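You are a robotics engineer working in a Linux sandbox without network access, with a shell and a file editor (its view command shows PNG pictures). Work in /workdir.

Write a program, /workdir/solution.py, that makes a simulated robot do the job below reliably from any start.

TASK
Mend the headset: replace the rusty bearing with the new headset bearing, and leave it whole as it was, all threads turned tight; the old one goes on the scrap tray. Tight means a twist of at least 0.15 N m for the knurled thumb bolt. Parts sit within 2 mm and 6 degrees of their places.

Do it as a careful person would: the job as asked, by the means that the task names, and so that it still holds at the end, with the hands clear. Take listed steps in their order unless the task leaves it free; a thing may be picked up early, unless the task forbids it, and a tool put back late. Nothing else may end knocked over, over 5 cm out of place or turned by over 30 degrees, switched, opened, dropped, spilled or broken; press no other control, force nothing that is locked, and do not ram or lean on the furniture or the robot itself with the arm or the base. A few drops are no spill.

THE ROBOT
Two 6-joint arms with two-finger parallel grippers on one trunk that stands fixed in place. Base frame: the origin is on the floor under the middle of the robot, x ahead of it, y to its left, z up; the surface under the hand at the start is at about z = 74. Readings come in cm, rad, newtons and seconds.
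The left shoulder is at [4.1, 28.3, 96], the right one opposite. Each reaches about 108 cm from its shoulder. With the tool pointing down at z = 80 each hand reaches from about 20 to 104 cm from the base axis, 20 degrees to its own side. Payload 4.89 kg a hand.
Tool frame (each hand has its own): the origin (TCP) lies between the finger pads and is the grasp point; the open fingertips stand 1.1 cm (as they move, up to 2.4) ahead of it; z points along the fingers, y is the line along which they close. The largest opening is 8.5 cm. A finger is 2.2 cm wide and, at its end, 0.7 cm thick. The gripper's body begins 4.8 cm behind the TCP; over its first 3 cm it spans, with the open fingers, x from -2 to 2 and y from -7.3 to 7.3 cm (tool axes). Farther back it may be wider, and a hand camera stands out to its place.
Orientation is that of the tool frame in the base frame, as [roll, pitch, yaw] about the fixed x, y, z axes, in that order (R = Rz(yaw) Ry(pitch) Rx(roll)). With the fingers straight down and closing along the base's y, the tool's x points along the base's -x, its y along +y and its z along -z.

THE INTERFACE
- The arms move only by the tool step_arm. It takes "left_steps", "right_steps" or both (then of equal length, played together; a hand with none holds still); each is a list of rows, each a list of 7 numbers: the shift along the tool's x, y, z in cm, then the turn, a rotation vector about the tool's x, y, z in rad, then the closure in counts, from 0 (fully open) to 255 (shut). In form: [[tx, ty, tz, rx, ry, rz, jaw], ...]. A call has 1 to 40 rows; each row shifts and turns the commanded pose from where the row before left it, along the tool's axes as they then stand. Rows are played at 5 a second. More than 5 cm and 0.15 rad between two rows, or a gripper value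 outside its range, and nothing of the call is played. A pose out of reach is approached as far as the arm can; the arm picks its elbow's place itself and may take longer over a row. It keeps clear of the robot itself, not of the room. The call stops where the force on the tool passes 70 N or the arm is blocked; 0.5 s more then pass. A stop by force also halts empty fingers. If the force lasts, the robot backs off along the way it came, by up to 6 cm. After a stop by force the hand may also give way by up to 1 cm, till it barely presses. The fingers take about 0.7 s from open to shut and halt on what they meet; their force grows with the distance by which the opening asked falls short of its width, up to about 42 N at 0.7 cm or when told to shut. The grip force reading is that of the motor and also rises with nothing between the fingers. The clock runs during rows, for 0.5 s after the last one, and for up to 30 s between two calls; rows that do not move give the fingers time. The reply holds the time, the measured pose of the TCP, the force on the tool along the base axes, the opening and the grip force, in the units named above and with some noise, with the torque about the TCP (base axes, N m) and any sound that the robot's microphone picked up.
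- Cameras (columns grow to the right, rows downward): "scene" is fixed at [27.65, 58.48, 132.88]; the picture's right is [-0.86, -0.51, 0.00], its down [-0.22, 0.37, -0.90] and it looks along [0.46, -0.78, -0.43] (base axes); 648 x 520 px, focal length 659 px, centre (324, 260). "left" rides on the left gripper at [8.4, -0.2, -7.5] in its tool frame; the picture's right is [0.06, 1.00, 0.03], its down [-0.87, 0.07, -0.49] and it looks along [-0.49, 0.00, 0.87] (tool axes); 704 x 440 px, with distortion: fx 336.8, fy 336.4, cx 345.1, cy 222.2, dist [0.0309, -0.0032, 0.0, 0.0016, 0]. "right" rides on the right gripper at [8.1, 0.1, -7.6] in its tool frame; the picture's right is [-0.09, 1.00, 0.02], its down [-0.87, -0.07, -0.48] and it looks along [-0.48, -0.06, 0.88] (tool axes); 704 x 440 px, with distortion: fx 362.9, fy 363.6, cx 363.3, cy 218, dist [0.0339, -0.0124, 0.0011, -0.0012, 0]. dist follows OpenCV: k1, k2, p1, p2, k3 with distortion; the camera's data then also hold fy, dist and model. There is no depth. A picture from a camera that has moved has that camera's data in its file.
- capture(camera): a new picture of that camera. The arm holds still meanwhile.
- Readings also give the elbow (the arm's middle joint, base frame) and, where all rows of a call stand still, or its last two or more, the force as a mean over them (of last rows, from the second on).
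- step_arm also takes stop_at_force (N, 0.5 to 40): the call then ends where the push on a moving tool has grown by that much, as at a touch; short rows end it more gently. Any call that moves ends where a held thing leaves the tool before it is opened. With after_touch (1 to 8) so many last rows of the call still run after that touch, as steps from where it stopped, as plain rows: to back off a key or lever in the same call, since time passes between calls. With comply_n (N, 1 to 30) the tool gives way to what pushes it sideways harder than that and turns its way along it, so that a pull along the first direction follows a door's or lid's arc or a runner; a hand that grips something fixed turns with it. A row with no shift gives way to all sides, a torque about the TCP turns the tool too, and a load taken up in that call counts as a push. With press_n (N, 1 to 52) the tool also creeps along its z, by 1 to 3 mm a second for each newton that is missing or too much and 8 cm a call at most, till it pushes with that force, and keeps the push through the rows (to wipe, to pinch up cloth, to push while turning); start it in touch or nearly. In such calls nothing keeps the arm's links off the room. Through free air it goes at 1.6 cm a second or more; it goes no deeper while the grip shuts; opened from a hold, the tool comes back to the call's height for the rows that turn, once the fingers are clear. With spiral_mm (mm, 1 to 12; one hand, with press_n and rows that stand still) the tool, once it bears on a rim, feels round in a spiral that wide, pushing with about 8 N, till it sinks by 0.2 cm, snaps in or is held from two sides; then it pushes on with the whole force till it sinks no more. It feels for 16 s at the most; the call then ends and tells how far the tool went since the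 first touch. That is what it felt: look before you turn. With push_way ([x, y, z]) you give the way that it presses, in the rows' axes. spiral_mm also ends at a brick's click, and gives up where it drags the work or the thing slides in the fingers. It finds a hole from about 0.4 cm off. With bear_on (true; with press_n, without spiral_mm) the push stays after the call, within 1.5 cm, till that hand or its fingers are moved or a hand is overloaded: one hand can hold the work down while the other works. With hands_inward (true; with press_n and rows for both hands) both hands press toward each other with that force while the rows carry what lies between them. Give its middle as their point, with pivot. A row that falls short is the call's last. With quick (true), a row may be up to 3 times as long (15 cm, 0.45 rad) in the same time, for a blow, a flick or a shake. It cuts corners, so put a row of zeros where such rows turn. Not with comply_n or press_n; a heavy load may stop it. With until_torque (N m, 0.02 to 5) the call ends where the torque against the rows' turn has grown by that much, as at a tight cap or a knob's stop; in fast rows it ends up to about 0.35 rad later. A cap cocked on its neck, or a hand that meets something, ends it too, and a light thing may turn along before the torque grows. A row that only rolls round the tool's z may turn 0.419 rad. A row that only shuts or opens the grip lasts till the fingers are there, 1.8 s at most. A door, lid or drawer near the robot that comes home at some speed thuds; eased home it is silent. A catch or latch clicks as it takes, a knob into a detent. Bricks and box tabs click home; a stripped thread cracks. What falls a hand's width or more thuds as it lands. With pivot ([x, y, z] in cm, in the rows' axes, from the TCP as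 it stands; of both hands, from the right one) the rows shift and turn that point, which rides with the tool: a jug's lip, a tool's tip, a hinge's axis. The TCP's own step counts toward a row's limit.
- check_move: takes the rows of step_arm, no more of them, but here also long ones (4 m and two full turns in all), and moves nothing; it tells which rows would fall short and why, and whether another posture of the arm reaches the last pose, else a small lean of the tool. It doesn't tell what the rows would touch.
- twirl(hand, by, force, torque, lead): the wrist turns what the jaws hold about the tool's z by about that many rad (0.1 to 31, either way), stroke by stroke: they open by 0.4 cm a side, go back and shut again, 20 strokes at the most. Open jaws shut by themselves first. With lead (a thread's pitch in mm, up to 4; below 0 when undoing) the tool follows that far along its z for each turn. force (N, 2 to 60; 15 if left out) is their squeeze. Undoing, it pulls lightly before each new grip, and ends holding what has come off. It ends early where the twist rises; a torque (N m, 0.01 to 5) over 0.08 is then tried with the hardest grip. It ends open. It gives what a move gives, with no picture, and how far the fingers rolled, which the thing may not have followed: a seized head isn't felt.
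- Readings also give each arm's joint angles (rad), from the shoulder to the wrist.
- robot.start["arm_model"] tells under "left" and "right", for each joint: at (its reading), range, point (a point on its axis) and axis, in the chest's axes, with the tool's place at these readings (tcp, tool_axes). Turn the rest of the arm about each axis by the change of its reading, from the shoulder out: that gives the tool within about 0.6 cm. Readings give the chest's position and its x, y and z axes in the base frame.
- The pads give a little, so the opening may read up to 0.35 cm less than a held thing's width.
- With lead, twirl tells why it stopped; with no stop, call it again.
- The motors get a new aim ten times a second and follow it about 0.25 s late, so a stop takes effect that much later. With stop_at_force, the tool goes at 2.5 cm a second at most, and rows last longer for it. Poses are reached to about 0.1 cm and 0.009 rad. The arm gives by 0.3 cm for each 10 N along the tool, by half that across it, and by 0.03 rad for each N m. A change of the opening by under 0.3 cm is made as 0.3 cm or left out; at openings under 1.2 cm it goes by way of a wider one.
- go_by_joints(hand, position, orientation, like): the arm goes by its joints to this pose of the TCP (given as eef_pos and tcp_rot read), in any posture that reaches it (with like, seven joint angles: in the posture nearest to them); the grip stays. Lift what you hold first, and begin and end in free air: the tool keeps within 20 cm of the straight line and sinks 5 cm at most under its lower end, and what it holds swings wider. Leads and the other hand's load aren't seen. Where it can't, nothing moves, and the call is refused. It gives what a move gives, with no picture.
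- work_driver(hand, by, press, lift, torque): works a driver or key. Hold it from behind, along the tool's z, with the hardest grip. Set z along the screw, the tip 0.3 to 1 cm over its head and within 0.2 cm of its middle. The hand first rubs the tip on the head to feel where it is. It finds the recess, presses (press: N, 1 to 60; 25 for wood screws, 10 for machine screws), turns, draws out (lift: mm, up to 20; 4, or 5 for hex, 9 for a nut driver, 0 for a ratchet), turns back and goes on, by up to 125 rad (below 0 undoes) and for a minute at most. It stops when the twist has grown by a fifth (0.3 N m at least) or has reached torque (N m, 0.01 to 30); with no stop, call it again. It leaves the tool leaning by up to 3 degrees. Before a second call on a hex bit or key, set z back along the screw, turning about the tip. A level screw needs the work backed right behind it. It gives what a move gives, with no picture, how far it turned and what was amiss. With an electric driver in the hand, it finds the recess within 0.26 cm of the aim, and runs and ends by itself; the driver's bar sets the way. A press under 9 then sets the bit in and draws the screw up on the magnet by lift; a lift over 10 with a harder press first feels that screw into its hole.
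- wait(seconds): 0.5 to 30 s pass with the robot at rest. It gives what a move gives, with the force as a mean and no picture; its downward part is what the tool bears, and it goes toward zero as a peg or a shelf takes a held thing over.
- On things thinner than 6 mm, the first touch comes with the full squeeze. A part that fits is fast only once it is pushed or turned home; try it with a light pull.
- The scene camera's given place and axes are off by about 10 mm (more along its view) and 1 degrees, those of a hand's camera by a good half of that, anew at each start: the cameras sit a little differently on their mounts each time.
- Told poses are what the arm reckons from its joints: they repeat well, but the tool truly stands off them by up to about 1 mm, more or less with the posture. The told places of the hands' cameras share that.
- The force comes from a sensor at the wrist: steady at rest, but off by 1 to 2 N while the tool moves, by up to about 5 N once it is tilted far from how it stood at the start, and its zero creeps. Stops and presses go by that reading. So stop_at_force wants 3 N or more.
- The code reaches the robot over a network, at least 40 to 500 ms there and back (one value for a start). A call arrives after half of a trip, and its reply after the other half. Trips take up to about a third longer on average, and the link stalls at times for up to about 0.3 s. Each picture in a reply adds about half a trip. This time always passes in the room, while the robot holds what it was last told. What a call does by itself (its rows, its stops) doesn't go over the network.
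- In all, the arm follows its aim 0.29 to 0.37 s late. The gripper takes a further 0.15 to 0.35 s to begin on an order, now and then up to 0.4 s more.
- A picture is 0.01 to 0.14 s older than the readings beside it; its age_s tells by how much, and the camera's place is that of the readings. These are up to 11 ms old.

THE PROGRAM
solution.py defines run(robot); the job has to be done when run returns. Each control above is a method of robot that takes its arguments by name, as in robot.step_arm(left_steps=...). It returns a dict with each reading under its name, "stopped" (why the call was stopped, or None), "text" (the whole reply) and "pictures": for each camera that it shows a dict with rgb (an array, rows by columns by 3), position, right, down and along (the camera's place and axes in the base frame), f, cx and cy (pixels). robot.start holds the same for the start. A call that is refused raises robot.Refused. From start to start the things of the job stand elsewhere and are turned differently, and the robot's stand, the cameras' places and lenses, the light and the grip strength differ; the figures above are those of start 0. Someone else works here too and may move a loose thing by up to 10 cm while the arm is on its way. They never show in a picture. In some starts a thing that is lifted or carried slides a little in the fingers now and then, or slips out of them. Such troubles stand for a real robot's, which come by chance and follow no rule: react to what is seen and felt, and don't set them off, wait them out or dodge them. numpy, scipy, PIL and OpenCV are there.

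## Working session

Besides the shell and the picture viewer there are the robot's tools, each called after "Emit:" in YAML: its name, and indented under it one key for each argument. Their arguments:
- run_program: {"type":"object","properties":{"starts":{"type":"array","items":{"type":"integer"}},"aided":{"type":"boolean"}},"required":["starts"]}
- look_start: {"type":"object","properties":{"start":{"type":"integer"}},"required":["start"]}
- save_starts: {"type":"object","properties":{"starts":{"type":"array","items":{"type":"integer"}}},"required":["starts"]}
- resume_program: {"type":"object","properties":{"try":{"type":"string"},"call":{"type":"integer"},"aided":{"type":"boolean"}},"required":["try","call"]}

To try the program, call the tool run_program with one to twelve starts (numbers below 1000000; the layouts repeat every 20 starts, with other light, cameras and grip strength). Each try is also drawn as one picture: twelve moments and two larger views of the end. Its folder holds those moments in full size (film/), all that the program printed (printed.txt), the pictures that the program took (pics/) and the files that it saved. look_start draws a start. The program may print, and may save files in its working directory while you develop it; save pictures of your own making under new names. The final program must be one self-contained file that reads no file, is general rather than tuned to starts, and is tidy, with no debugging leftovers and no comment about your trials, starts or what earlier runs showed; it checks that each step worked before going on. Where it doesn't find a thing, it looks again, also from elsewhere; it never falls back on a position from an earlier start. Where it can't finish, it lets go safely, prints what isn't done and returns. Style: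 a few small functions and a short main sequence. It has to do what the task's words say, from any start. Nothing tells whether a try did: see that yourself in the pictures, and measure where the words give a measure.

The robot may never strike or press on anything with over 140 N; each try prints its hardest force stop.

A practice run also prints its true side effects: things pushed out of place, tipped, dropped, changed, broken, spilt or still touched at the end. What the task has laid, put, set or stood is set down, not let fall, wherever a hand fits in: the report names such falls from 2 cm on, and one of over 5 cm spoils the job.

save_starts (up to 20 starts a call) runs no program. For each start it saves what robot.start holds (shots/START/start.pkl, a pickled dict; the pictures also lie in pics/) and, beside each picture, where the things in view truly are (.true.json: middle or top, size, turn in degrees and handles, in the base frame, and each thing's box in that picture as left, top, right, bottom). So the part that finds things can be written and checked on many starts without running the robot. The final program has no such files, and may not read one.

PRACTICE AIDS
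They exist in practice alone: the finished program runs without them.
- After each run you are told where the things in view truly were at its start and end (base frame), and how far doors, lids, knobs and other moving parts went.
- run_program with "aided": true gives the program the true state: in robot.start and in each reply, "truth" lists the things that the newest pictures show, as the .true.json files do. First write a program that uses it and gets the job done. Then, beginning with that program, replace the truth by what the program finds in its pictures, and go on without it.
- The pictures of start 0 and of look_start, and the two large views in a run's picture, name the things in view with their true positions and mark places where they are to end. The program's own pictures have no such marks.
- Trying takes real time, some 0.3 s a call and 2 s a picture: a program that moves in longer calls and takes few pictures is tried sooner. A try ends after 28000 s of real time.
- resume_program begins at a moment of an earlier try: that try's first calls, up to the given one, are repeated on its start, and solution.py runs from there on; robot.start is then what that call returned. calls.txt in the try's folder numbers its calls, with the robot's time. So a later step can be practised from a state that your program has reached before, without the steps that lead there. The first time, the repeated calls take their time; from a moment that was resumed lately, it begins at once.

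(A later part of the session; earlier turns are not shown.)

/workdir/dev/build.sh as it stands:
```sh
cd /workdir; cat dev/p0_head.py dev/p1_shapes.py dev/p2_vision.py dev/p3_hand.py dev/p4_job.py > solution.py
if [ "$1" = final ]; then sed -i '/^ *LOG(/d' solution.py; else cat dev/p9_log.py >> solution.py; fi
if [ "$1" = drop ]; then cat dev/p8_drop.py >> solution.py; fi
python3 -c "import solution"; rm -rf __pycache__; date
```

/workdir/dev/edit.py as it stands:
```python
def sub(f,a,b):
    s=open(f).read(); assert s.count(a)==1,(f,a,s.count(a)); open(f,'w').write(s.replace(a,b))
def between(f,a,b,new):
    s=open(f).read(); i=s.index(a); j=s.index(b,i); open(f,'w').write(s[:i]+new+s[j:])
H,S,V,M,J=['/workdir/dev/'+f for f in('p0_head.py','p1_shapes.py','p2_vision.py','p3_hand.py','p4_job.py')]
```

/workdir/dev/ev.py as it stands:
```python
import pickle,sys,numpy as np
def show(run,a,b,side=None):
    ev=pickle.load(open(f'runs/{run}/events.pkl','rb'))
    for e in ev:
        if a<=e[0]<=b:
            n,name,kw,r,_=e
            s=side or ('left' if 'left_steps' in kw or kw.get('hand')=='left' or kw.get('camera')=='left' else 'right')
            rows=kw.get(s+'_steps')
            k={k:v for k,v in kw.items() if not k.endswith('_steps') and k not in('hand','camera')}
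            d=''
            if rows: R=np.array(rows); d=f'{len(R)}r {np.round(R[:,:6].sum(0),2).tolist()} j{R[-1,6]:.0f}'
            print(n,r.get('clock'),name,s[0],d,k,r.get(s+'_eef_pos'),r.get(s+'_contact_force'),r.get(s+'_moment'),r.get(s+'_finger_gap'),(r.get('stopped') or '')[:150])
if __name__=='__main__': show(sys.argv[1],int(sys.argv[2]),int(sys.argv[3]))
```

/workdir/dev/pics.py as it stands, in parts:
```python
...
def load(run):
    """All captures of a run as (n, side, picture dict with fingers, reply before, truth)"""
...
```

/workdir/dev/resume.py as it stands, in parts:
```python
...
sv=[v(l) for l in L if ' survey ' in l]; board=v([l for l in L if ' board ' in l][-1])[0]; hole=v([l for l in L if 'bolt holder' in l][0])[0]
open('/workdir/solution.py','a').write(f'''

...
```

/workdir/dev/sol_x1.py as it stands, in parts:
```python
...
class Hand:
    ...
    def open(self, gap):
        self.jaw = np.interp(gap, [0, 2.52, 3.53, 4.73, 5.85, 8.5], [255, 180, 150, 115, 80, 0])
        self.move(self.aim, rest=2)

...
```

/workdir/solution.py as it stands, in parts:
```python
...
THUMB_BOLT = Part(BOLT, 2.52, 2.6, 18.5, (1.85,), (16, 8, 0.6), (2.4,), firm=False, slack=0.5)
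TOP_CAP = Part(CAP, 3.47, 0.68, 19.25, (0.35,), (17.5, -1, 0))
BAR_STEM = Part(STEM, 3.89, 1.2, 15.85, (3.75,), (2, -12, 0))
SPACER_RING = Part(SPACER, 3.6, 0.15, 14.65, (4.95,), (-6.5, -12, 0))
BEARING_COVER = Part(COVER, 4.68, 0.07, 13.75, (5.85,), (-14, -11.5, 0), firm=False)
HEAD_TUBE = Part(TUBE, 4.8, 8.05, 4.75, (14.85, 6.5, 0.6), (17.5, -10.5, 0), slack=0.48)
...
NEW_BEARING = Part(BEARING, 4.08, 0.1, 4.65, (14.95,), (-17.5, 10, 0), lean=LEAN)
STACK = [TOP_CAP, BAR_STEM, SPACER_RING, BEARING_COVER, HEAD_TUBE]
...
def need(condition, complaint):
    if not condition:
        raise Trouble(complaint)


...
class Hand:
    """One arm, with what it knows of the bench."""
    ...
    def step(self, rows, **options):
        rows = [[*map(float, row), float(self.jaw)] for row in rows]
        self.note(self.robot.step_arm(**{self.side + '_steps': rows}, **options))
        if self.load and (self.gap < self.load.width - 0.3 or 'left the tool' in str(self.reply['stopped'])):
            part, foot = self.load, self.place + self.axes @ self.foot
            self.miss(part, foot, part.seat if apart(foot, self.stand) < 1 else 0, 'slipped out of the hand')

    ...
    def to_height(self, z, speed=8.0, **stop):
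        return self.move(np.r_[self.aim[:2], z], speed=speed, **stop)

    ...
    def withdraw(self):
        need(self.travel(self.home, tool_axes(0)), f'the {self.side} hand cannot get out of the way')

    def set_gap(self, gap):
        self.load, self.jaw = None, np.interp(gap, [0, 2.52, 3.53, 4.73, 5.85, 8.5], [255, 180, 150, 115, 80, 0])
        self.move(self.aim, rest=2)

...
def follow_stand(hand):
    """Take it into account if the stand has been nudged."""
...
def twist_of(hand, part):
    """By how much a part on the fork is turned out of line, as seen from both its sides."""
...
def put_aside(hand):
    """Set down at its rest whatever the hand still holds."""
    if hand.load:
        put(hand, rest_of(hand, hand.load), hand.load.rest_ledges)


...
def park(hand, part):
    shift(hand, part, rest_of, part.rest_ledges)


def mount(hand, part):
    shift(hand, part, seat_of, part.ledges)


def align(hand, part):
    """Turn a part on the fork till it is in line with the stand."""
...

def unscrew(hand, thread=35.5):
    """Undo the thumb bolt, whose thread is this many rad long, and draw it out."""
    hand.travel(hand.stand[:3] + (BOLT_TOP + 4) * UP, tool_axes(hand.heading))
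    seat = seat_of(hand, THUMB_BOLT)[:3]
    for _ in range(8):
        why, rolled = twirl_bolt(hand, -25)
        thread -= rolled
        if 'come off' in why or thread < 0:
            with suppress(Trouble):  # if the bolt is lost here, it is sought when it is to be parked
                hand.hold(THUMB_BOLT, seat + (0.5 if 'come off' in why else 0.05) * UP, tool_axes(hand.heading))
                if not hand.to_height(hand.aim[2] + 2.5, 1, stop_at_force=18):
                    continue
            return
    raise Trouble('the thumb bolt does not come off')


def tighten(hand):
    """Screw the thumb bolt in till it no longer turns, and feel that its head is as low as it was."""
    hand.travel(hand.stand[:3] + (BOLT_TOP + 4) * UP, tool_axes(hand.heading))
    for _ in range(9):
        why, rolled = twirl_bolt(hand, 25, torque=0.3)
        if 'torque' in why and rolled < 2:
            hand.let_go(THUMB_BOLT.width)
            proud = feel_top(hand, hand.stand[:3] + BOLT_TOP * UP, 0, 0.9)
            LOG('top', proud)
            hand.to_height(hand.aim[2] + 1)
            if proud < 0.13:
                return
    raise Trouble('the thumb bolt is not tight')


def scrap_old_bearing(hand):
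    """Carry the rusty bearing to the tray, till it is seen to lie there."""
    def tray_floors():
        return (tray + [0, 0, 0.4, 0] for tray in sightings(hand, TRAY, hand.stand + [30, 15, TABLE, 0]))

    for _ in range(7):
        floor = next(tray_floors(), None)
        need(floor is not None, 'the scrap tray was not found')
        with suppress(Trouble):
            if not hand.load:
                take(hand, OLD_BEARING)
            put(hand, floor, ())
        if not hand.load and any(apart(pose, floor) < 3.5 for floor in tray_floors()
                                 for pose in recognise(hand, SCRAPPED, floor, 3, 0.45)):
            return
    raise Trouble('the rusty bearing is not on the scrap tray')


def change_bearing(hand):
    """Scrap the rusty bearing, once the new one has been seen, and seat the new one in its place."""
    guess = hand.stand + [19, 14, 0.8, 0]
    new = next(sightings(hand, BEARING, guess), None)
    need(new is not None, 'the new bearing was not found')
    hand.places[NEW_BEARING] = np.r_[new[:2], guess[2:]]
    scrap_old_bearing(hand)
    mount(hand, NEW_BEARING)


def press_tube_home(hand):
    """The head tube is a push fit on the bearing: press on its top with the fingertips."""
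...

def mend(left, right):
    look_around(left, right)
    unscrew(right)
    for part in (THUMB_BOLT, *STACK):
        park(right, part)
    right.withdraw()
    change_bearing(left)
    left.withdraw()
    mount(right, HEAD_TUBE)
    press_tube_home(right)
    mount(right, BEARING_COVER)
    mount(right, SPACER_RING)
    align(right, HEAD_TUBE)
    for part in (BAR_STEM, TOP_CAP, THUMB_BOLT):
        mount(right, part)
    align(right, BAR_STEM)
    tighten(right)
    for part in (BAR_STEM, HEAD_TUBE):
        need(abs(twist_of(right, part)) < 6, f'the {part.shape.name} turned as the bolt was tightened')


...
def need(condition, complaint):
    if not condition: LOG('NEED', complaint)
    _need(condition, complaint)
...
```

Emit:
run_program:
  starts: [181,183,185,186,187,188,189,190,191,193,198,199]

```text
start 181: the program ran to its end; ended at 1217 s after 421 calls; force stops 0; side effects: none; picture: runs/023_start181/film.png
truly, at the start (base frame, cm): headset bearing middle [74.0, -9.9, 76.6], turned 89.0 degrees; head tube middle [52.5, -21.7, 84.7], turned -77.0 degrees; bearing cover middle [52.8, -23.3, 89.6], turned -77.0 degrees; headset spacer middle [52.8, -23.3, 90.7], turned -77.0 degrees; handlebar stem middle [53.3, -25.4, 93.3], turned -77.0 degrees; top cap middle [52.8, -23.3, 95.2], turned -77.0 degrees; knurled thumb bolt middle [52.8, -23.3, 95.4], turned -77.0 degrees; scrap tray middle [95.2, -7.1, 75.5], turned -178.0 degrees; fork stand middle [52.8, -23.3, 85.2], turned -77.0 degrees; headset board middle [50.9, -25.0, 76.3], turned -94.0 degrees
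truly, at the end (base frame, cm): headset bearing middle [52.8, -23.3, 80.4], turned 91.0 degrees; head tube middle [52.5, -21.7, 84.7], turned -78.0 degrees; bearing cover middle [52.8, -23.3, 89.6], turned -48.0 degrees; headset spacer middle [52.8, -23.3, 90.7], turned -78.0 degrees; handlebar stem middle [53.2, -25.4, 93.3], turned -78.0 degrees; top cap middle [52.8, -23.3, 95.2], turned -76.0 degrees; knurled thumb bolt middle [52.8, -23.3, 95.4], turned 104.0 degrees; rusty bearing middle [95.1, -6.9, 75.0], turned -77.0 degrees; scrap tray middle [95.2, -7.1, 75.5], turned -178.0 degrees; fork stand middle [52.8, -23.3, 85.2], turned -77.0 degrees; headset board middle [50.9, -25.0, 76.3], turned -94.0 degrees
The headset is mended.

start 183: the program ran to its end; ended at 1166 s after 398 calls; force stops 0; side effects: none; picture: runs/023_start183/film.png
truly, at the start (base frame, cm): headset bearing middle [76.1, 0.6, 76.9], turned 95.0 degrees; head tube middle [60.7, -10.5, 85.0], turned -85.0 degrees; bearing cover middle [60.9, -12.1, 89.9], turned -85.0 degrees; headset spacer middle [60.9, -12.1, 91.0], turned -85.0 degrees; handlebar stem middle [61.1, -14.3, 93.6], turned -85.0 degrees; top cap middle [60.9, -12.1, 95.5], turned -85.0 degrees; knurled thumb bolt middle [60.9, -12.1, 95.7], turned -85.0 degrees; scrap tray middle [79.9, 16.0, 75.8], turned 110.0 degrees; fork stand middle [60.9, -12.1, 85.5], turned -85.0 degrees; headset board middle [57.1, -13.7, 76.6], turned -82.0 degrees
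truly, at the end (base frame, cm): headset bearing middle [60.9, -12.1, 80.7], turned 95.0 degrees; head tube middle [60.8, -10.5, 85.0], turned -85.0 degrees; bearing cover middle [60.9, -12.1, 89.9], turned -85.0 degrees; headset spacer middle [60.9, -12.1, 91.0], turned -84.0 degrees; handlebar stem middle [61.1, -14.2, 93.6], turned -84.0 degrees; top cap middle [60.9, -12.1, 95.5], turned -86.0 degrees; knurled thumb bolt middle [60.9, -12.1, 95.7], turned -80.0 degrees; rusty bearing middle [79.8, 15.9, 75.3], turned -85.0 degrees; scrap tray middle [79.9, 16.0, 75.8], turned 110.0 degrees
The headset is mended.

start 185: the program ran to its end; ended at 1211 s after 406 calls; force stops 0; side effects: none; picture: runs/023_start185/film.png
truly, at the start (base frame, cm): headset bearing middle [76.9, 3.6, 76.8], turned 87.0 degrees; head tube middle [56.7, -5.9, 84.9], turned -79.0 degrees; bearing cover middle [57.0, -7.5, 89.8], turned -79.0 degrees; headset spacer middle [57.0, -7.5, 90.8], turned -79.0 degrees; handlebar stem middle [57.4, -9.6, 93.4], turned -79.0 degrees; top cap middle [57.0, -7.5, 95.4], turned -79.0 degrees; knurled thumb bolt middle [57.0, -7.5, 95.5], turned -79.0 degrees; scrap tray middle [88.4, 8.1, 75.7], turned 150.0 degrees; fork stand middle [57.0, -7.5, 85.4], turned -79.0 degrees; headset board middle [55.3, -9.0, 76.5], turned -94.0 degrees
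truly, at the end (base frame, cm): headset bearing middle [57.0, -7.5, 80.6], turned 87.0 degrees; rusty bearing middle [88.5, 8.0, 75.2], turned -79.0 degrees; scrap tray middle [88.4, 8.1, 75.7], turned 150.0 degrees; yellow cycling jersey middle [59.7, -66.5, 77.9], its own corners (two of the hem, then the upper outer ends) [[61.9, -72.6, 74.5], [57.4, -67.4, 74.5], [61.3, -56.0, 74.5], [63.8, -64.3, 74.5]], the middle of its top edge [61.9, -65.1, 82.1], 17% lying open
The headset is mended.

start 186: the program ran to its end; ended at 1122 s after 411 calls; force stops 0; side effects: none; picture: runs/023_start186/film.png
truly, at the start (base frame, cm): headset bearing middle [79.0, -1.5, 77.2], turned 93.0 degrees; head tube middle [60.8, -8.9, 85.3], turned -92.0 degrees; bearing cover middle [60.8, -10.6, 90.2], turned -92.0 degrees; headset spacer middle [60.8, -10.6, 91.3], turned -92.0 degrees; handlebar stem middle [60.7, -12.7, 93.9], turned -92.0 degrees; top cap middle [60.8, -10.6, 95.8], turned -92.0 degrees; knurled thumb bolt middle [60.8, -10.6, 96.0], turned -92.0 degrees; scrap tray middle [91.6, 12.5, 76.2], turned -124.0 degrees
truly, at the end (base frame, cm): headset bearing middle [60.8, -10.6, 81.0], turned 93.0 degrees; head tube middle [60.9, -8.9, 85.3], turned -92.0 degrees; bearing cover middle [60.7, -10.5, 90.2], turned -92.0 degrees; headset spacer middle [60.7, -10.5, 91.3], turned -93.0 degrees; handlebar stem middle [60.6, -12.7, 93.9], turned -93.0 degrees; top cap middle [60.8, -10.6, 95.8], turned -92.0 degrees; knurled thumb bolt middle [60.8, -10.6, 96.0], turned 88.0 degrees; rusty bearing middle [91.7, 12.4, 75.6], turned -91.0 degrees; scrap tray middle [91.6, 12.5, 76.2], turned -124.0 degrees
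The headset is mended.

start 187: the program ran to its end; ended at 1138 s after 402 calls; force stops 0; side effects: none; picture: runs/023_start187/film.png
truly, at the start (base frame, cm): headset bearing middle [76.4, -1.6, 77.3], turned 90.0 degrees; head tube middle [58.9, -8.6, 85.3], turned -64.0 degrees; bearing cover middle [59.6, -10.1, 90.3], turned -64.0 degrees; headset spacer middle [59.6, -10.1, 91.3], turned -64.0 degrees; handlebar stem middle [60.6, -12.0, 93.9], turned -64.0 degrees; top cap middle [59.6, -10.1, 95.9], turned -64.0 degrees; knurled thumb bolt middle [59.6, -10.1, 96.0], turned -64.0 degrees; scrap tray middle [91.0, 6.7, 76.2], turned -42.0 degrees
truly, at the end (base frame, cm): headset bearing middle [59.6, -10.1, 81.0], turned 105.0 degrees; head tube middle [59.0, -8.6, 85.3], turned -64.0 degrees; bearing cover middle [59.6, -10.1, 90.3], turned -64.0 degrees; headset spacer middle [59.6, -10.1, 91.3], turned -63.0 degrees; handlebar stem middle [60.6, -12.0, 93.9], turned -64.0 degrees; top cap middle [59.6, -10.0, 95.9], turned -61.0 degrees; knurled thumb bolt middle [59.6, -10.1, 96.0], turned 85.0 degrees; rusty bearing middle [91.1, 6.7, 75.6], turned -64.0 degrees; scrap tray middle [91.0, 6.7, 76.2], turned -42.0 degrees
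The headset is mended.

start 188: the program ran to its end; ended at 1167 s after 422 calls; force stops 0; side effects: none; picture: runs/023_start188/film.png
truly, at the start (base frame, cm): headset bearing middle [76.8, 8.1, 75.4], turned 91.0 degrees; head tube middle [60.7, -3.2, 83.5], turned -97.0 degrees; bearing cover middle [60.5, -4.8, 88.5], turned -97.0 degrees; headset spacer middle [60.5, -4.8, 89.5], turned -97.0 degrees; handlebar stem middle [60.2, -6.9, 92.1], turned -97.0 degrees; top cap middle [60.5, -4.8, 94.1], turned -97.0 degrees; knurled thumb bolt middle [60.5, -4.8, 94.2], turned -97.0 degrees; scrap tray middle [89.2, 10.6, 74.4], turned 165.0 degrees; fork stand middle [60.5, -4.8, 84.1], turned -97.0 degrees
truly, at the end (base frame, cm): headset bearing middle [60.6, -4.8, 79.2], turned 91.0 degrees; head tube middle [60.8, -3.1, 83.5], turned -97.0 degrees; handlebar stem middle [60.3, -6.9, 92.1], turned -98.0 degrees; rusty bearing middle [89.0, 10.8, 73.8], turned -97.0 degrees; scrap tray middle [89.2, 10.6, 74.4], turned 165.0 degrees; yellow cycling jersey middle [64.6, -63.1, 76.6], its own corners (two of the hem, then the upper outer ends) [[67.2, -69.0, 73.2], [62.4, -64.1, 73.2], [65.5, -52.5, 73.2], [68.5, -60.6, 73.2]], the middle of its top edge [66.8, -61.4, 80.8], 17% lying open
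The headset is mended.

start 189: the program ran to its end; ended at 1228 s after 450 calls; force stops 0; side effects: none; picture: runs/023_start189/film.png
truly, at the start (base frame, cm): headset bearing middle [72.0, 10.9, 77.2], turned 90.0 degrees; head tube middle [54.8, -2.4, 85.3], turned -106.0 degrees; bearing cover middle [54.3, -4.0, 90.2], turned -106.0 degrees; headset spacer middle [54.3, -4.0, 91.3], turned -106.0 degrees; handlebar stem middle [53.7, -6.1, 93.9], turned -106.0 degrees; top cap middle [54.3, -4.1, 95.8], turned -106.0 degrees; knurled thumb bolt middle [54.3, -4.0, 96.0], turned -106.0 degrees; scrap tray middle [86.3, 14.6, 76.1], turned -135.0 degrees
truly, at the end (base frame, cm): headset bearing middle [54.3, -4.0, 81.0], turned 91.0 degrees; head tube middle [54.9, -2.4, 85.3], turned -107.0 degrees; bearing cover middle [54.4, -4.0, 90.2], turned -107.0 degrees; headset spacer middle [54.4, -4.0, 91.3], turned -106.0 degrees; handlebar stem middle [53.7, -6.1, 93.9], turned -107.0 degrees; top cap middle [54.3, -4.0, 95.8], turned -97.0 degrees; knurled thumb bolt middle [54.3, -4.0, 96.0], turned -103.0 degrees; rusty bearing middle [86.4, 14.3, 75.6], turned -106.0 degrees; scrap tray middle [86.3, 14.6, 76.1], turned -135.0 degrees; yellow cycling jersey middle [58.5, -60.0, 78.3], its own corners (two of the hem, then the upper outer ends) [[61.0, -66.0, 75.0], [56.3, -60.9, 75.0], [59.6, -49.4, 75.0], [62.4, -57.5, 74.9]], the middle of its top edge [60.6, -58.4, 82.5], 17% lying open
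The headset is mended.

start 190: the program ran to its end; ended at 1473 s after 517 calls; force stops 0; side effects: none; picture: runs/023_start190/film.png
truly, at the start (base frame, cm): headset bearing middle [87.7, 0.6, 76.6], turned 88.0 degrees; head tube middle [69.6, -9.2, 84.6], turned -74.0 degrees; bearing cover middle [70.0, -10.8, 89.6], turned -74.0 degrees; headset spacer middle [70.0, -10.8, 90.6], turned -74.0 degrees; handlebar stem middle [70.6, -12.8, 93.2], turned -74.0 degrees; top cap middle [70.0, -10.8, 95.2], turned -74.0 degrees; knurled thumb bolt middle [70.0, -10.8, 95.3], turned -74.0 degrees; scrap tray middle [98.4, 9.7, 75.5], turned 92.0 degrees
truly, at the end (base frame, cm): headset bearing middle [70.2, -10.8, 80.3], turned 85.0 degrees; head tube middle [69.8, -9.2, 84.6], turned -75.0 degrees; bearing cover middle [70.2, -10.8, 89.6], turned -80.0 degrees; headset spacer middle [70.2, -10.8, 90.6], turned -65.0 degrees; handlebar stem middle [70.8, -12.9, 93.2], turned -73.0 degrees; top cap middle [70.2, -10.9, 95.2], turned -62.0 degrees; knurled thumb bolt middle [70.2, -10.8, 95.3], turned 106.0 degrees; rusty bearing middle [98.2, 9.7, 74.9], turned -75.0 degrees; scrap tray middle [98.4, 9.7, 75.5], turned 92.0 degrees
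The headset is mended.

start 191: the program ran to its end; ended at 1264 s after 410 calls; force stops 0; side effects: none; picture: runs/023_start191/film.png
truly, at the start (base frame, cm): headset bearing middle [82.1, 10.8, 75.7], turned 97.0 degrees; head tube middle [65.0, -6.7, 83.8], turned -66.0 degrees; bearing cover middle [65.7, -8.3, 88.7], turned -66.0 degrees; headset spacer middle [65.7, -8.3, 89.8], turned -66.0 degrees; handlebar stem middle [66.6, -10.2, 92.4], turned -66.0 degrees; top cap middle [65.7, -8.3, 94.3], turned -66.0 degrees; knurled thumb bolt middle [65.7, -8.3, 94.5], turned -66.0 degrees; scrap tray middle [91.3, 11.9, 74.6], turned 116.0 degrees
truly, at the end (base frame, cm): headset bearing middle [65.7, -8.3, 79.5], turned 96.0 degrees; head tube middle [65.1, -6.7, 83.8], turned -66.0 degrees; bearing cover middle [65.8, -8.2, 88.7], turned -66.0 degrees; headset spacer middle [65.7, -8.2, 89.8], turned -66.0 degrees; handlebar stem middle [66.6, -10.2, 92.4], turned -68.0 degrees; top cap middle [65.7, -8.3, 94.3], turned -70.0 degrees; knurled thumb bolt middle [65.7, -8.3, 94.5], turned 116.0 degrees; rusty bearing middle [91.3, 11.8, 74.1], turned -82.0 degrees; scrap tray middle [91.3, 11.9, 74.6], turned 116.0 degrees
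The headset is mended.

start 193: the program ran to its end; ended at 1156 s after 406 calls; force stops 0; side effects: none; picture: runs/023_start193/film.png
truly, at the start (base frame, cm): headset bearing middle [79.7, 6.4, 76.8], turned 94.0 degrees; head tube middle [62.8, -4.9, 84.9], turned -106.0 degrees; bearing cover middle [62.3, -6.4, 89.8], turned -106.0 degrees; headset spacer middle [62.3, -6.4, 90.9], turned -106.0 degrees; handlebar stem middle [61.7, -8.5, 93.5], turned -106.0 degrees; top cap middle [62.3, -6.5, 95.4], turned -106.0 degrees; knurled thumb bolt middle [62.3, -6.4, 95.6], turned -106.0 degrees; scrap tray middle [91.6, 11.9, 75.8], turned 135.0 degrees; fork stand middle [62.3, -6.4, 85.5], turned -106.0 degrees
truly, at the end (base frame, cm): headset bearing middle [62.3, -6.4, 80.6], turned 93.0 degrees; head tube middle [62.9, -4.8, 84.9], turned -107.0 degrees; bearing cover middle [62.3, -6.4, 89.8], turned -107.0 degrees; headset spacer middle [62.3, -6.3, 90.9], turned -107.0 degrees; handlebar stem middle [61.8, -8.5, 93.5], turned -105.0 degrees; top cap middle [62.4, -6.4, 95.4], turned -106.0 degrees; knurled thumb bolt middle [62.3, -6.4, 95.6], turned -103.0 degrees; rusty bearing middle [91.8, 11.8, 75.2], turned -106.0 degrees; scrap tray middle [91.6, 11.9, 75.8], turned 135.0 degrees
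The headset is mended.

start 198: the program ran to its end; ended at 1257 s after 399 calls; force stops 0; side effects: none; picture: runs/023_start198/film.png
truly, at the start (base frame, cm): headset bearing middle [79.2, 7.6, 75.6], turned 85.0 degrees; head tube middle [59.0, -4.3, 83.6], turned -88.0 degrees; bearing cover middle [59.0, -6.0, 88.6], turned -88.0 degrees; headset spacer middle [59.0, -6.0, 89.6], turned -88.0 degrees; handlebar stem middle [59.1, -8.1, 92.2], turned -88.0 degrees; top cap middle [59.0, -6.0, 94.2], turned -88.0 degrees; knurled thumb bolt middle [59.0, -6.0, 94.3], turned -88.0 degrees; scrap tray middle [76.8, 24.6, 74.5], turned -95.0 degrees
truly, at the end (base frame, cm): headset bearing middle [59.1, -6.0, 79.3], turned 84.0 degrees; head tube middle [59.1, -4.3, 83.6], turned -89.0 degrees; handlebar stem middle [59.1, -8.1, 92.2], turned -89.0 degrees; top cap middle [59.1, -6.0, 94.2], turned -89.0 degrees; knurled thumb bolt middle [59.0, -6.0, 94.3], turned 92.0 degrees; rusty bearing middle [76.8, 24.6, 73.9], turned -88.0 degrees; scrap tray middle [76.8, 24.6, 74.5], turned -95.0 degrees
The headset is mended.

start 199: the program ran to its end; ended at 1223 s after 455 calls; force stops 0; side effects: none; picture: runs/023_start199/film.png
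truly, at the start (base frame, cm): headset bearing middle [69.8, -14.2, 76.7], turned 84.0 degrees; head tube middle [50.6, -20.1, 84.7], turned -87.0 degrees; bearing cover middle [50.7, -21.7, 89.7], turned -87.0 degrees; headset spacer middle [50.7, -21.7, 90.7], turned -87.0 degrees; handlebar stem middle [50.8, -23.9, 93.3], turned -87.0 degrees; top cap middle [50.7, -21.7, 95.3], turned -87.0 degrees; knurled thumb bolt middle [50.7, -21.7, 95.4], turned -87.0 degrees; scrap tray middle [86.7, -8.0, 75.6], turned 117.0 degrees; fork stand middle [50.7, -21.7, 85.3], turned -87.0 degrees
truly, at the end (base frame, cm): headset bearing middle [50.6, -21.8, 80.4], turned 84.0 degrees; head tube middle [50.6, -20.1, 84.7], turned -87.0 degrees; bearing cover middle [50.7, -21.7, 89.7], turned -87.0 degrees; headset spacer middle [50.6, -21.7, 90.7], turned -96.0 degrees; handlebar stem middle [50.8, -23.9, 93.3], turned -86.0 degrees; top cap middle [50.6, -21.8, 95.3], turned -86.0 degrees; knurled thumb bolt middle [50.6, -21.7, 95.4], turned 94.0 degrees; rusty bearing middle [86.5, -8.1, 75.0], turned -86.0 degrees; scrap tray middle [86.7, -8.0, 75.6], turned 117.0 degrees; fork stand middle [50.6, -21.7, 85.3], turned -87.0 degrees; headset board middle [47.8, -23.5, 76.4], turned -100.0 degrees
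The headset is mended.
```

```bash
cd /workdir; cp solution.py dev/sol_023.py; grep -E "TROUBLE|NEED" runs/023*/log.txt | cut -c10-140; sed -n '/^19[0-9] /,$p' runs/023_start190/log.txt | grep -vE " (see|grip|hold) " | cut -c1-110 | head -80; grep -i -h -o "sound[^\n]\{0,60\}" runs/023_start190/calls.txt | sort | uniq -c | head
```

```text
start188/log.txt:276 TROUBLE the spacer was not gripped 
start190/log.txt:348 NEED the spacer is cocked
start190/log.txt:348 TROUBLE the spacer is cocked 
start190/log.txt:401 TROUBLE the stem slipped out of the hand 
start199/log.txt:111 TROUBLE the spacer slipped out of the hand 
```

```bash
cd /workdir; awk '$1>170' runs/023_start190/log.txt | grep -vE " (see|grip|hold) " | cut -c1-100 | head -70; echo; grep -c " ledge " runs/023*/log.txt runs/022*/log.txt | cut -c15- | tr '\n' ' '; grep -h survey runs/023_start190/log.txt runs/016_start130/log.txt
```

```text
216 ledge new bearing [-0.02  0.02 -0.18] 
217 spiral new bearing [-0.05  0.02 -8.19] 
219 down new bearing 0 [-0.03  0.04  0.46] 
221 down new bearing 12 [-0.02 -0.   -0.09] 
243 ledge head tube [ 0.03 -0.01 -0.96] 
248 ledge head tube [-0.02 -0.06 -0.08] 
249 spiral head tube [ 0.06 -0.13 -5.85] 
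254 ledge head tube [ 0.03 -0.08  0.05] 
255 spiral head tube [ 0.02 -0.28 -0.28] 
256 down head tube 0 [ 0.05 -0.26  0.29] 
261 tube top 0.29 3.52 
266 tube top 0.04 3.60 
287 ledge bearing cover [ 0.07 -0.09 -0.15] 
294 ledge bearing cover [ 0.09 -0.1  -0.19] 
300 ledge bearing cover [ 0.06  0.13 -0.05] 
306 ledge bearing cover [-0.05  0.07 -0.03] 
312 ledge bearing cover [-0.11  0.02 -0.04] 
318 ledge bearing cover [ 0.03 -0.12 -0.2 ] 
323 ledge bearing cover [ 0.11 -0.14 -0.9 ] 
325 down bearing cover 0 [ 0.08 -0.12  0.04] 
347 ledge spacer [-0.    0.03 -0.01] 
348 spiral spacer [ 0.13 -0.1  -0.57] 
348 NEED the spacer is cocked
348 TROUBLE the spacer is cocked 
354 down spacer 0 [0.09 0.   0.31] 
359 follow [ 0.12 -0.07  0.   -1.04] 0.91
378 ledge spacer [-0.01 -0.05 -0.84] 
380 down spacer 0 [-0.01 -0.04  0.01] 
388 twist head tube [ 0.1  -0.15  0.    0.13  0.64] [ 0.01 -0.14  0.   -1.41  0.44]
401 TROUBLE the stem slipped out of the hand 
404 follow [-0.02 -0.02  0.   -0.01] 0.90
425 ledge stem [ 0.03 -0.04 -1.  ] 
427 down stem 0 [ 0.01 -0.07  0.02] 
449 ledge top cap [ 0.03 -0.01 -0.02] 
450 spiral top cap [ 0.09 -0.04 -0.33] 
451 down top cap 0 [ 0.08 -0.04  0.02] 
472 ledge thumb bolt [ 0.03 -0.02 -0.98] 
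474 down thumb bolt 0 [-0.01 -0.11  0.09] 
481 twist stem [ 0.04 -0.03  0.    1.69  0.56] [-0.14 -0.01  0.    2.75  0.6 ]
487 twirl None 19.90 7 
492 twirl the twist at the wrist rose to the torque asked for 14.80 7 
497 twirl the twist at the wrist rose to the torque asked for 0.00 2 
502 top -0.01
508 twist stem [ 0.03 -0.04  0.    1.76  0.55] [-0.12 -0.01  0.    2.59  0.6 ]
513 twist head tube [ 0.11 -0.1   0.    0.37  0.57] [-0.04 -0.12  0.   -0.53  0.44]

181/log.txt:10 183/log.txt:10 185/log.txt:10 186/log.txt:10 187/log.txt:10 188/log.txt:10 189/log.txt:15 190/log.txt:17 191/log.txt:11 193/log.txt:10 198/log.txt:10 199/log.txt:15 160/log.txt:10 161/log.txt:10 162/log.txt:10 164/log.txt:11 165/log.txt:11 172/log.txt:9 174/log.txt:10 175/log.txt:9 176/log.txt:10 177/log.txt:10 178/log.txt:15 179/log.txt:10 16 survey [-0.25 -0.1   0.63 -0.32 -0.51 -0.64] [ 70.08 -10.81  75.38 -74.11] 0.70
35 survey [ 0.27  0.43 -0.29 -0.2  -0.41 -0.03] [ 70.05 -10.81  75.33 -73.94] 0.79
16 survey [-0.7  -0.24  0.85 -0.57  0.5  -0.17] [ 70.02 -10.71  76.03 -73.9 ] 0.76
35 survey [ 0.32 -0.2   0.83 -0.49  0.   -0.41] [ 69.95 -10.86  75.86 -74.21] 0.78
```

```bash
cd /workdir; grep -h " follow " runs/016*/log.txt runs/02[23]*/log.txt | awk '{$1="";$2=""; print}' | cut -c1-16 | tr '\n' ';'; echo; for f in runs/02[23]*/log.txt; do echo -n "${f:14:3} "; grep -E "(ledge|spiral|down) head tube|tube top" $f | tail -n +2 | sed -E 's/^[0-9]+ (l|s|d)[a-z]+ head tube/\1/; s/^[0-9]+ tube top ([-0-9.]+).*/T\1/; s/ +/ /g; s/\[ /[/; s/ \]/]/; s/ $//; s/0\././g' | tr '\n' ' '; echo; done
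```

```text
  [ 0.02 -0.01 0;  [ 0.05 -0.04 0;  [0.07 0.01 0. ;  [-0. -0.03 0. ;  [ 0.04 -0.03 0;  [ 0.03 0.01 0.;  [ 0.05 -0.04 0;  [ 0.04 -0.05 0;  [ 0.1 -0.03 0.;  [ 0.08 -0.02 0;  [ 0.09 -0.01 0;  [-0.01 -0.02 0;  [ 0.03 -0.01 0;  [-0.01 -0.02 0;  [-0. 0.02 0. -;  [-0.04 0.01 0.;  [ 0. -0.02 0. ;  [-0. 0.02 0. -;  [ 0.01 0.01 0.;  [ 0.03 0.02 0.;  [ 0.01 -0.02 0;  [0.07 0. 0. 0.;  [ 0.01 -0. 0. ;  [0.01 0.02 0. ;  [ 0.01 0.04 0.;  [-0.01 0. 0. -;  [-0.02 0.03 0.;  [0.02 0.01 0. ;  [ 0.12 -0.07 0;  [-0.02 -0.02 0;  [-0. 0.01 0. -;
160 l [-.05 -.02 -1.08] l [-.04 -.09 -.86] l [-.02 -.05 -.2] d 0 [-.02 -.05 .41] T.45 T.03 
161 l [. -.05 -.96] l [.02 -.04 -.96] l [. . -.19] d 0 [.01 . .41] T.40 T.02 
162 l [.01 -.05 -.97] l [. -.01 -.07] s [-.06 -.08 -5.95] l [-.02 -.04 -.01] s [-.09 -.16 -.39] d 0 [-.08 -.14 .21] T.25 T.04 
164 l [. .03 -1.03] l [-.06 -.04 -.98] l [-.02 -.02 -.2] d 0 [-.02 -.02 .41] T.47 T.04 
165 l [.05 -.05 -.99] l [-. .01 .07] s [.12 -.16 -6.32] d 0 [.12 -.16 .18] T.16 T.03 
172 l [.08 -.01 -.91] l [-. -.07 -.31] s [-.05 -.18 -6.21] d 0 [-.06 -.16 .28] T.38 T.05 
174 l [.02 -.05 -1.04] l [-.04 .04 .02] s [-. -.17 -5.89] l [-.02 -.08 .21] s [-.08 -.25 -.3] d 0 [-.08 -.25 .41] T.47 T.11 
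175 l [-.03 .04 -.95] l [-.02 -.06 -.51] s [-.07 -.18 -6.49] d 0 [-.07 -.18 .01] T.08 
176 l [.02 .04 -.94] l [.01 . -.01] s [-.05 -.21 -5.92] l [-.05 -.16 .38] s [-.13 -.25 -.51] d 0 [-.11 -.26 .37] T.44 T.08 
177 l [.01 .04 -1.04] l [.07 -.04 -.05] s [.07 -.24 -5.92] l [.05 -.12 .33] s [.04 -.27 -.7] d 0 [.03 -.25 .13] T.21 T.08 
178 l [.01 .02 -.97] l [.02 -.02 -1.] l [-.06 -.01 -.25] d 0 [-.06 -.01 .35] T.42 T.05 
179 l [-.01 -.06 -.94] l [-.04 -.08 -.93] l [-.02 -.05 3.68] s [-.02 -.16 -3.97] d 0 [-.01 -.16 .21] T.29 T.07 
181 l [.05 -.02 -.94] l [.02 -.09 -.83] l [.04 -.05 -.17] d 0 [.02 -.05 .39] T.45 T.05 
183 l [-.02 .02 -1.01] l [.01 -.01 -1.03] l [-.01 -.01 -.4] d 0 [-. -.01 -.] T.04 
185 l [-.03 .06 -1.05] l [-. -.06 -.97] l [-.02 -.04 -.15] d 0 [-.01 -.04 .43] T.48 T.06 
186 l [.01 .01 -1.] l [.02 -.05 -.07] s [.09 -.22 -5.91] l [.03 -.11 -.] s [.04 -.21 -.27] d 0 [.03 -.2 .33] T.43 T.10 
187 l [.05 -.03 -1.05] l [.04 . -1.01] l [.04 . -.2] d 0 [.04 . .39] T.44 T.04 
188 l [.02 -.08 -1.] l [-.02 -.07 -1.07] l [-.03 -.03 -.2] d 0 [-.01 -.04 .41] T.44 T.06 
189 l [-.04 -.07 -1.03] l [-.05 -. .05] s [-.08 -.2 -5.92] l [-.05 -.16 .42] s [-.08 -.27 -.52] d 0 [-.08 -.25 .37] T.42 T.05 
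190 l [.03 -.01 -.96] l [-.02 -.06 -.08] s [.06 -.13 -5.85] l [.03 -.08 .05] s [.02 -.28 -.28] d 0 [.05 -.26 .29] T.29 T.04 
191 l [.06 -.02 -1.04] l [-.02 -.01 -.99] l [-.03 .03 -.17] d 0 [-.04 .03 .43] T.49 T.07 
193 l [.03 -.01 -.94] l [-.05 -.08 -.04] s [.07 -.21 -5.92] l [.02 -.12 -.01] s [-.01 -.21 -.29] d 0 [-.01 -.2 .3] T.37 T.07 
198 l [.01 .01 -.99] l [-.01 -.05 -.72] l [-.01 -.03 1.09] s [-.05 -.17 -1.3] d 0 [-.05 -.16 .28] T.38 T.06 
199 l [-.03 .02 -.94] l [.03 -.04 -.1] s [.1 -.09 -6.24] d 0 [.1 -.09 .26] T.35 T.07 
```

```bash
cd /workdir; awk '$1>135' runs/016_start125/log.txt | cut -c1-120 | uniq | head -44; python3 dev/ev.py 016_start125 139 166 | cut -c1-175 | grep -E "j255"
```

```text
139 grip head tube [ 0. -0.] [ 0.02  0.03 -0.  ]
140 hold head tube [ 0.01  0.03 10.22] 4.81
143 TROUBLE the head tube slipped out of the hand 
146 follow [-0.   -0.03  0.   -0.  ] 0.92
150 grip head tube [ 0. -0.] [-0.04 -0.03 -0.  ]
151 hold head tube [-0.05 -0.06 10.17] 4.81
154 TROUBLE the head tube slipped out of the hand 
156 follow [ 0.04 -0.03  0.    0.03] 0.92
160 grip head tube [ 0. -0.] [ 0.03 -0.01 -0.05]
161 hold head tube [-0.01 -0.01 10.16] 4.77
167 down head tube 0 [-0.    0.03  0.18] 
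173 see 24 new bearing [ 76.91   3.48  74.92 -78.96] 0.64 
175 see 24 scrap tray [ 88.54   7.95  72.92 -29.6 ] 0.80 
181 grip rusty bearing [ 0. 39.] [ 0.02  0.01 -0.03]
182 hold rusty bearing [ 1.06 -0.03  2.45] 2.81
186 see 24 scrap tray [ 88.52   7.97  72.92 -29.55] 0.84 
187 see 3 rusty bearing [ 87.7    6.    73.32 -29.55] 0.11 
187 see 3 rusty bearing [ 88.42   5.8   72.92 -29.55] 0.11 
187 see 3 rusty bearing [91.    8.93 75.2  44.46 34.  ] 0.33 
187 see 24 scrap tray [ 88.52   7.97  72.92 -29.55] 0.84 
188 see 3 rusty bearing [ 87.98   5.83  73.32 -29.55] 0.12 
188 see 3 rusty bearing [ 88.31   5.88  72.92 -29.55] 0.12 
188 see 3 rusty bearing [92.2   9.41 73.92 43.05 46.  ] 0.41 
190 see 24 scrap tray [ 88.49   8.01  72.92 -29.43] 0.85 
191 see 3 rusty bearing [ 86.69   6.13  73.32 -29.43] 0.18 
191 see 3 rusty bearing [ 86.71   6.24  72.92 -29.43] 0.19 
191 see 3 rusty bearing [  91.08    8.37   74.72 -170.78   34.  ] 0.20 
191 see 24 scrap tray [ 88.49   8.01  72.92 -29.43] 0.85 
192 see 3 rusty bearing [ 86.36   6.33  73.32 -29.43] 0.20 
192 see 3 rusty bearing [ 86.52   6.34  72.92 -29.43] 0.20 
192 see 3 rusty bearing [86.13  5.15 73.52 72.65 42.24] 0.20 
194 see 24 scrap tray [ 88.51   7.97  72.92 -29.78] 0.84 
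195 see 3 rusty bearing [ 85.44   8.35  73.32 -29.78] 0.22 
195 see 3 rusty bearing [ 85.81   8.41  72.92 -29.78] 0.24 
195 see 3 rusty bearing [91.33  9.47 73.92 50.58 46.  ] 0.73 
199 see 2.50 new bearing [ 76.85   3.57  74.92 -78.96] 1.00 
207 grip new bearing [ 0. 39.] [-0.03 -0.   -0.07]
208 hold new bearing [ 0.97 -0.01  2.42] 4.07
217 ledge new bearing [-0.07  0.03 -0.96] 
219 down new bearing 0 [-0.03  0.01 -0.04] 
227 see 2.50 head tube [ 43.81 -25.87  74.21 -68.91] 0.97 
232 grip head tube [10. -0.] [-0.    0.   -0.04]
233 hold head tube [ 0.02  0.05 10.17] 4.81
235 TROUBLE the head tube slipped out of the hand 
140 499.9 step_arm r 3r [0.0, 0.0, 0.0, 0.0, 0.0, 0.0] j255 {} [57.13, -7.45, 89.18] [0.8, 0.0, 1.0] [-0.01, 0.12, 0.0] 4.81 
141 502.1 step_arm r 6r [0.0, -0.0, -1.5, 0.0, 0.0, 0.0] j255 {'stop_at_force': 22} [57.05, -7.49, 90.63] [0.1, -0.4, -2.5] [0.03, 0.02, -0.02] 4.81 
142 504.0 step_arm r 11r [0.04, -0.02, -16.28, 0.0, 0.0, 0.0] j255 {} [57.1, -7.46, 98.16] [0.8, -0.1, 0.2] [0.0, 0.13, -0.03] 1.85 stopped in row 6 (right hand): the held thi
151 522.3 step_arm r 3r [0.0, 0.0, 0.0, 0.0, 0.0, 0.0] j255 {} [57.06, -7.52, 89.13] [0.9, 0.2, 1.3] [-0.05, 0.15, 0.01] 4.81 
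152 524.5 step_arm r 6r [0.0, -0.0, -1.5, 0.0, 0.0, 0.0] j255 {'stop_at_force': 22} [57.13, -7.47, 90.61] [-1.0, 0.4, -2.0] [0.05, 0.01, -0.02] 4.81 
153 527.1 step_arm r 11r [0.04, -0.01, -16.25, 0.0, 0.0, 0.0] j255 {} [57.14, -7.46, 102.89] [0.3, 0.3, -0.2] [-0.06, 0.05, -0.01] 0.37 stopped in row 9 (right hand): the held
161 543.6 step_arm r 3r [0.0, 0.0, 0.0, 0.0, 0.0, 0.0] j255 {} [57.13, -7.5, 89.12] [0.7, -0.1, 0.8] [0.0, 0.11, 0.01] 4.77 
162 545.8 step_arm r 6r [0.0, 0.0, -1.5, 0.0, 0.0, 0.0] j255 {'stop_at_force': 22} [57.1, -7.5, 90.62] [0.1, 0.4, -2.5] [-0.08, 0.01, -0.01] 4.77 
163 549.0 step_arm r 11r [0.02, 0.02, -16.24, 0.0, 0.0, 0.0] j255 {} [57.05, -7.54, 106.94] [0.1, -0.5, -2.7] [0.04, 0.02, -0.03] 4.77 
164 551.6 step_arm r 8r [15.39, 16.67, 0.06, 0.0, -0.0, 0.0] j255 {} [43.69, -25.8, 106.81] [1.3, 0.0, -2.1] [-0.02, 0.2, 0.0] 4.77 
165 554.0 step_arm r 7r [0.06, -0.01, 18.97, -0.0, 0.0, -0.0] j255 {} [43.72, -25.81, 87.84] [0.0, -0.9, -1.7] [0.1, 0.01, 0.02] 4.77 
166 556.2 step_arm r 6r [0.0, -0.0, 2.99, 0.0, 0.0, 0.0] j255 {'stop_at_force': 8} [43.69, -25.86, 84.87] [0.9, -0.5, -1.8] [0.05, 0.13, 0.01] 4.77 
```

View /workdir/runs/016_start125/film.png

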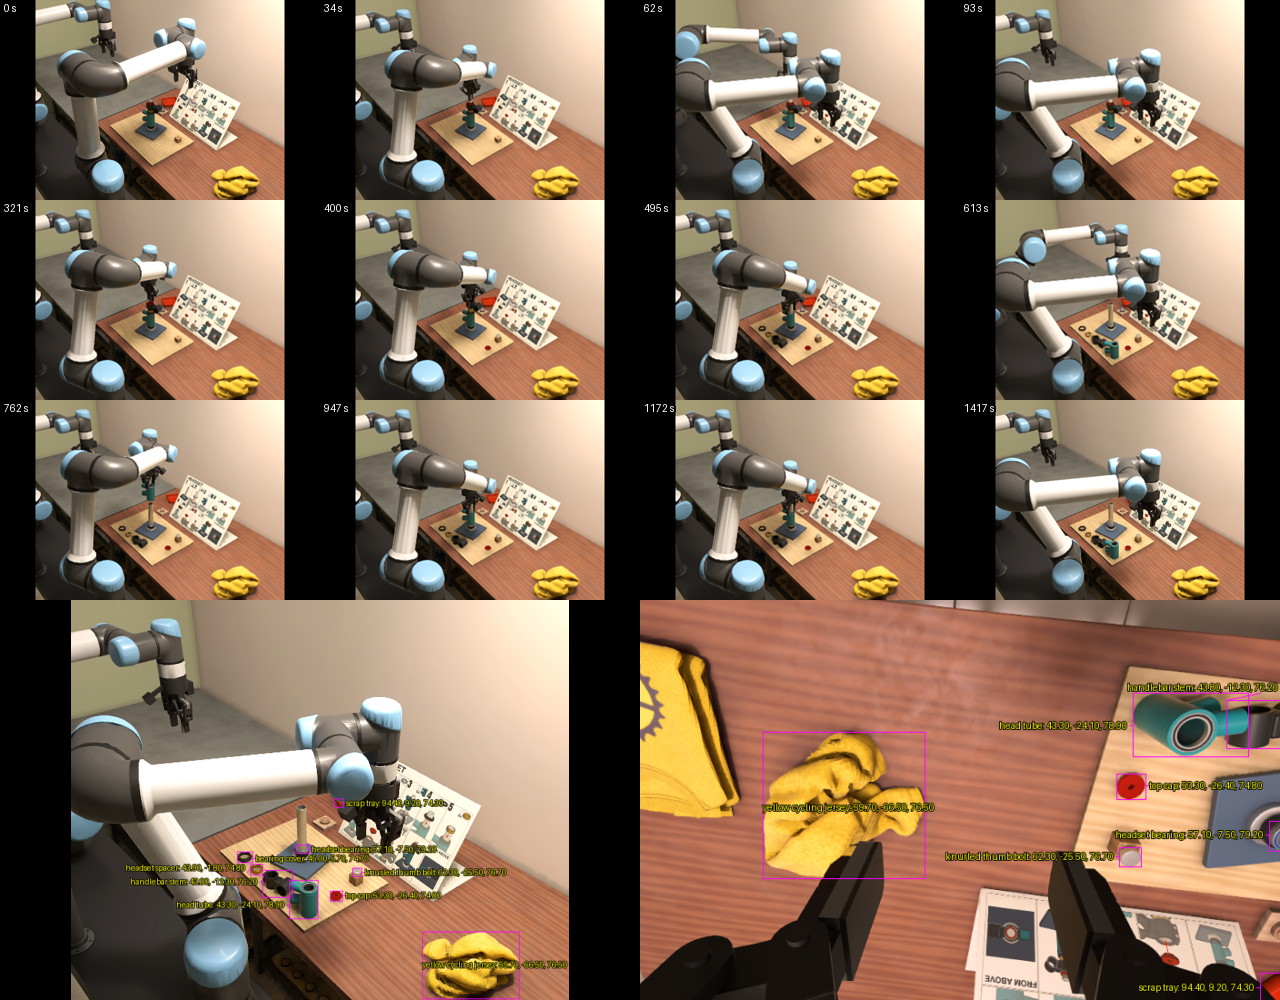

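```bash
cd /workdir/dev; cat > e12.py <<'E'
from edit import *
sub(J,'''    press_tube_home(right)
''','''    press_tube_home(right)
    follow_stand(right)
''')
E
python3 e12.py; bash build.sh final; cd ..; wc -l solution.py; awk 'length>120{print FILENAME": "FNR": "length}' solution.py; grep -nE "LOG|TRUTH|TRUE|truth|open\(|pickle|ANGLES|print\(" solution.py; python3 -m pyflakes solution.py 2>&1 | head; python3 -m pycodestyle --max-line-length=120 solution.py 2>&1 | head -5; python3 - <<'E'
import ast,re,builtins
src=open('/workdir/solution.py').read(); t=ast.parse(src)
names=set()
for n in ast.walk(t):
    if isinstance(n,(ast.FunctionDef,ast.ClassDef)): names.add(n.name)
    if isinstance(n,ast.Name) and isinstance(n.ctx,ast.Store): names.add(n.id)
    if isinstance(n,ast.alias): names.add(n.asname or n.name)
    if isinstance(n,ast.arg): names.add(n.arg)
print('once:',[n for n in names if len(re.findall(r'\b'+n+r'\b',src))<2])
print('undefined:',{n.id for n in ast.walk(t) if isinstance(n,ast.Name) and n.id not in names and not hasattr(builtins,n.id)})
F=[n for n in ast.walk(t) if isinstance(n,ast.FunctionDef)]
print(len(F),sorted(((f.end_lineno-f.lineno+1,f.name) for f in F),reverse=True)[:6])
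for f in F:
    st={n.id for n in ast.walk(f) if isinstance(n,ast.Name) and isinstance(n.ctx,ast.Store)}|{a.arg for a in f.args.args}; ld={n.id for n in ast.walk(f) if isinstance(n,ast.Name) and isinstance(n.ctx,ast.Load)}
    if st-ld-{'_','self'}: print(f.name,st-ld)
print(re.findall(r'\n{4,}',src), repr(src[-30:]))
E
```

```text
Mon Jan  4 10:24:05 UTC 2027
934 solution.py
923:        print('The headset is mended.')
925:        print(f'The headset is not mended: {trouble}.')
python3.13: No module named pyflakes
python3.13: No module named pycodestyle
once: ['run']
undefined: {'trouble'}
96 [(34, 'scan'), (21, 'put'), (20, 'pass_ledge'), (20, 'outline'), (20, 'mend'), (19, 'survey')]
[] '              hand.withdraw()\n'
```

```bash
cd /workdir/dev; cat > e13.py <<'E'
from edit import *
s=open(J).read(); i=s.index('def mend(left, right):')
s=s[:i]+'''def build_up(hand):
    mount(hand, HEAD_TUBE)
    press_tube_home(hand)
    follow_stand(hand)
    mount(hand, BEARING_COVER)
    mount(hand, SPACER_RING)
    align(hand, HEAD_TUBE)
    for part in (BAR_STEM, TOP_CAP, THUMB_BOLT):
        mount(hand, part)
    align(hand, BAR_STEM)


def check_alignment(hand):
    for part in (BAR_STEM, HEAD_TUBE):
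        need(abs(twist_of(hand, part)) < 6, f'the {part.shape.name} is out of line')


def stand_down(hand):
    """Set down whatever the hand still holds, open it and take it out of the way."""
    with suppress(Trouble, hand.robot.Refused):
        put_aside(hand)
    with suppress(Trouble, hand.robot.Refused):
        if hand.load:
            hand.to_height(hand.stand[2], stop_at_force=6)
        hand.set_gap(max(hand.gap, 6))
        if hand.stand is not None:
            hand.withdraw()


def run(robot):
    places = {}
    left, right = Hand(robot, 'left', (42, 30, 112), places), Hand(robot, 'right', (42, -48, 112), places)
    left.other, right.other = right, left
    steps = [(look_around, left, right), (undo_bolt, right), (strip_fork, right), (change_bearing, left),
             (build_up, right), (tighten_bolt, right), (check_alignment, right)]
    try:
        while steps:
            step, *hands = steps[0]
            step(*hands)
            del steps[0]
        print('The headset is mended.')
    except (Trouble, robot.Refused) as trouble:
        undone = ', '.join(step.__name__.replace('_', ' ') for step, *_ in steps)
        print(f'The headset is not mended: {trouble}. Not done: {undone}.')
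    stand_down(left)
    stand_down(right)
'''
open(J,'w').write(s)
sub(J,'def unscrew(hand','def undo_bolt(hand')
sub(J,'''def tighten(hand):''','''def strip_fork(hand):
    for part in (THUMB_BOLT, *STACK):
        park(hand, part)
    hand.withdraw()


def tighten_bolt(hand):''')
sub(J,'''    mount(hand, NEW_BEARING)
''','''    mount(hand, NEW_BEARING)
    hand.withdraw()
''')
s=open(J).read(); a=s.index('def tighten_bolt'); b=s.index('def scrap_old_bearing'); blk=s[a:b]; s=s[:a]+s[b:]
s=s.replace('def check_alignment',blk+'def check_alignment'); open(J,'w').write(s)
E
python3 e13.py; bash build.sh; OMP_NUM_THREADS=1 python3 replay.py 023_start183 023_start190; bash build.sh final; cd ..; awk 'length>120{print FILENAME": "FNR": "length}' solution.py; sed -n '/the steps of the job/,$p' solution.py | grep -n "^def "; python3 - <<'E'
import sys; sys.dont_write_bytecode=True
import solution as s, pickle
class R:
    class Refused(Exception): pass
    start=pickle.load(open('/workdir/shots/0/start.pkl','rb'))
    def step_arm(self,**k): raise self.Refused('refused')
s.run(R())
E
```

```text
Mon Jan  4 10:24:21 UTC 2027
023_start183 diverged call 237: step_arm ['right_steps'] for check_move ['right_steps'] | 235 tube top 0.04 3.56 
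023_start190 diverged call 268: step_arm ['right_steps'] for check_move ['right_steps'] | 266 tube top 0.04 3.60 
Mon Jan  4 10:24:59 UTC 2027
3:def look_around(left, right):
19:def twirl_bolt(hand, by, **options):
28:def undo_bolt(hand, thread=35.5):
44:def strip_fork(hand):
50:def scrap_old_bearing(hand):
68:def change_bearing(hand):
79:def press_tube_home(hand):
91:def build_up(hand):
103:def tighten_bolt(hand):
117:def check_alignment(hand):
122:def stand_down(hand):
134:def run(robot):
The headset is not mended: refused. Not done: look around, undo bolt, strip fork, change bearing, build up, tighten bolt, check alignment.
```

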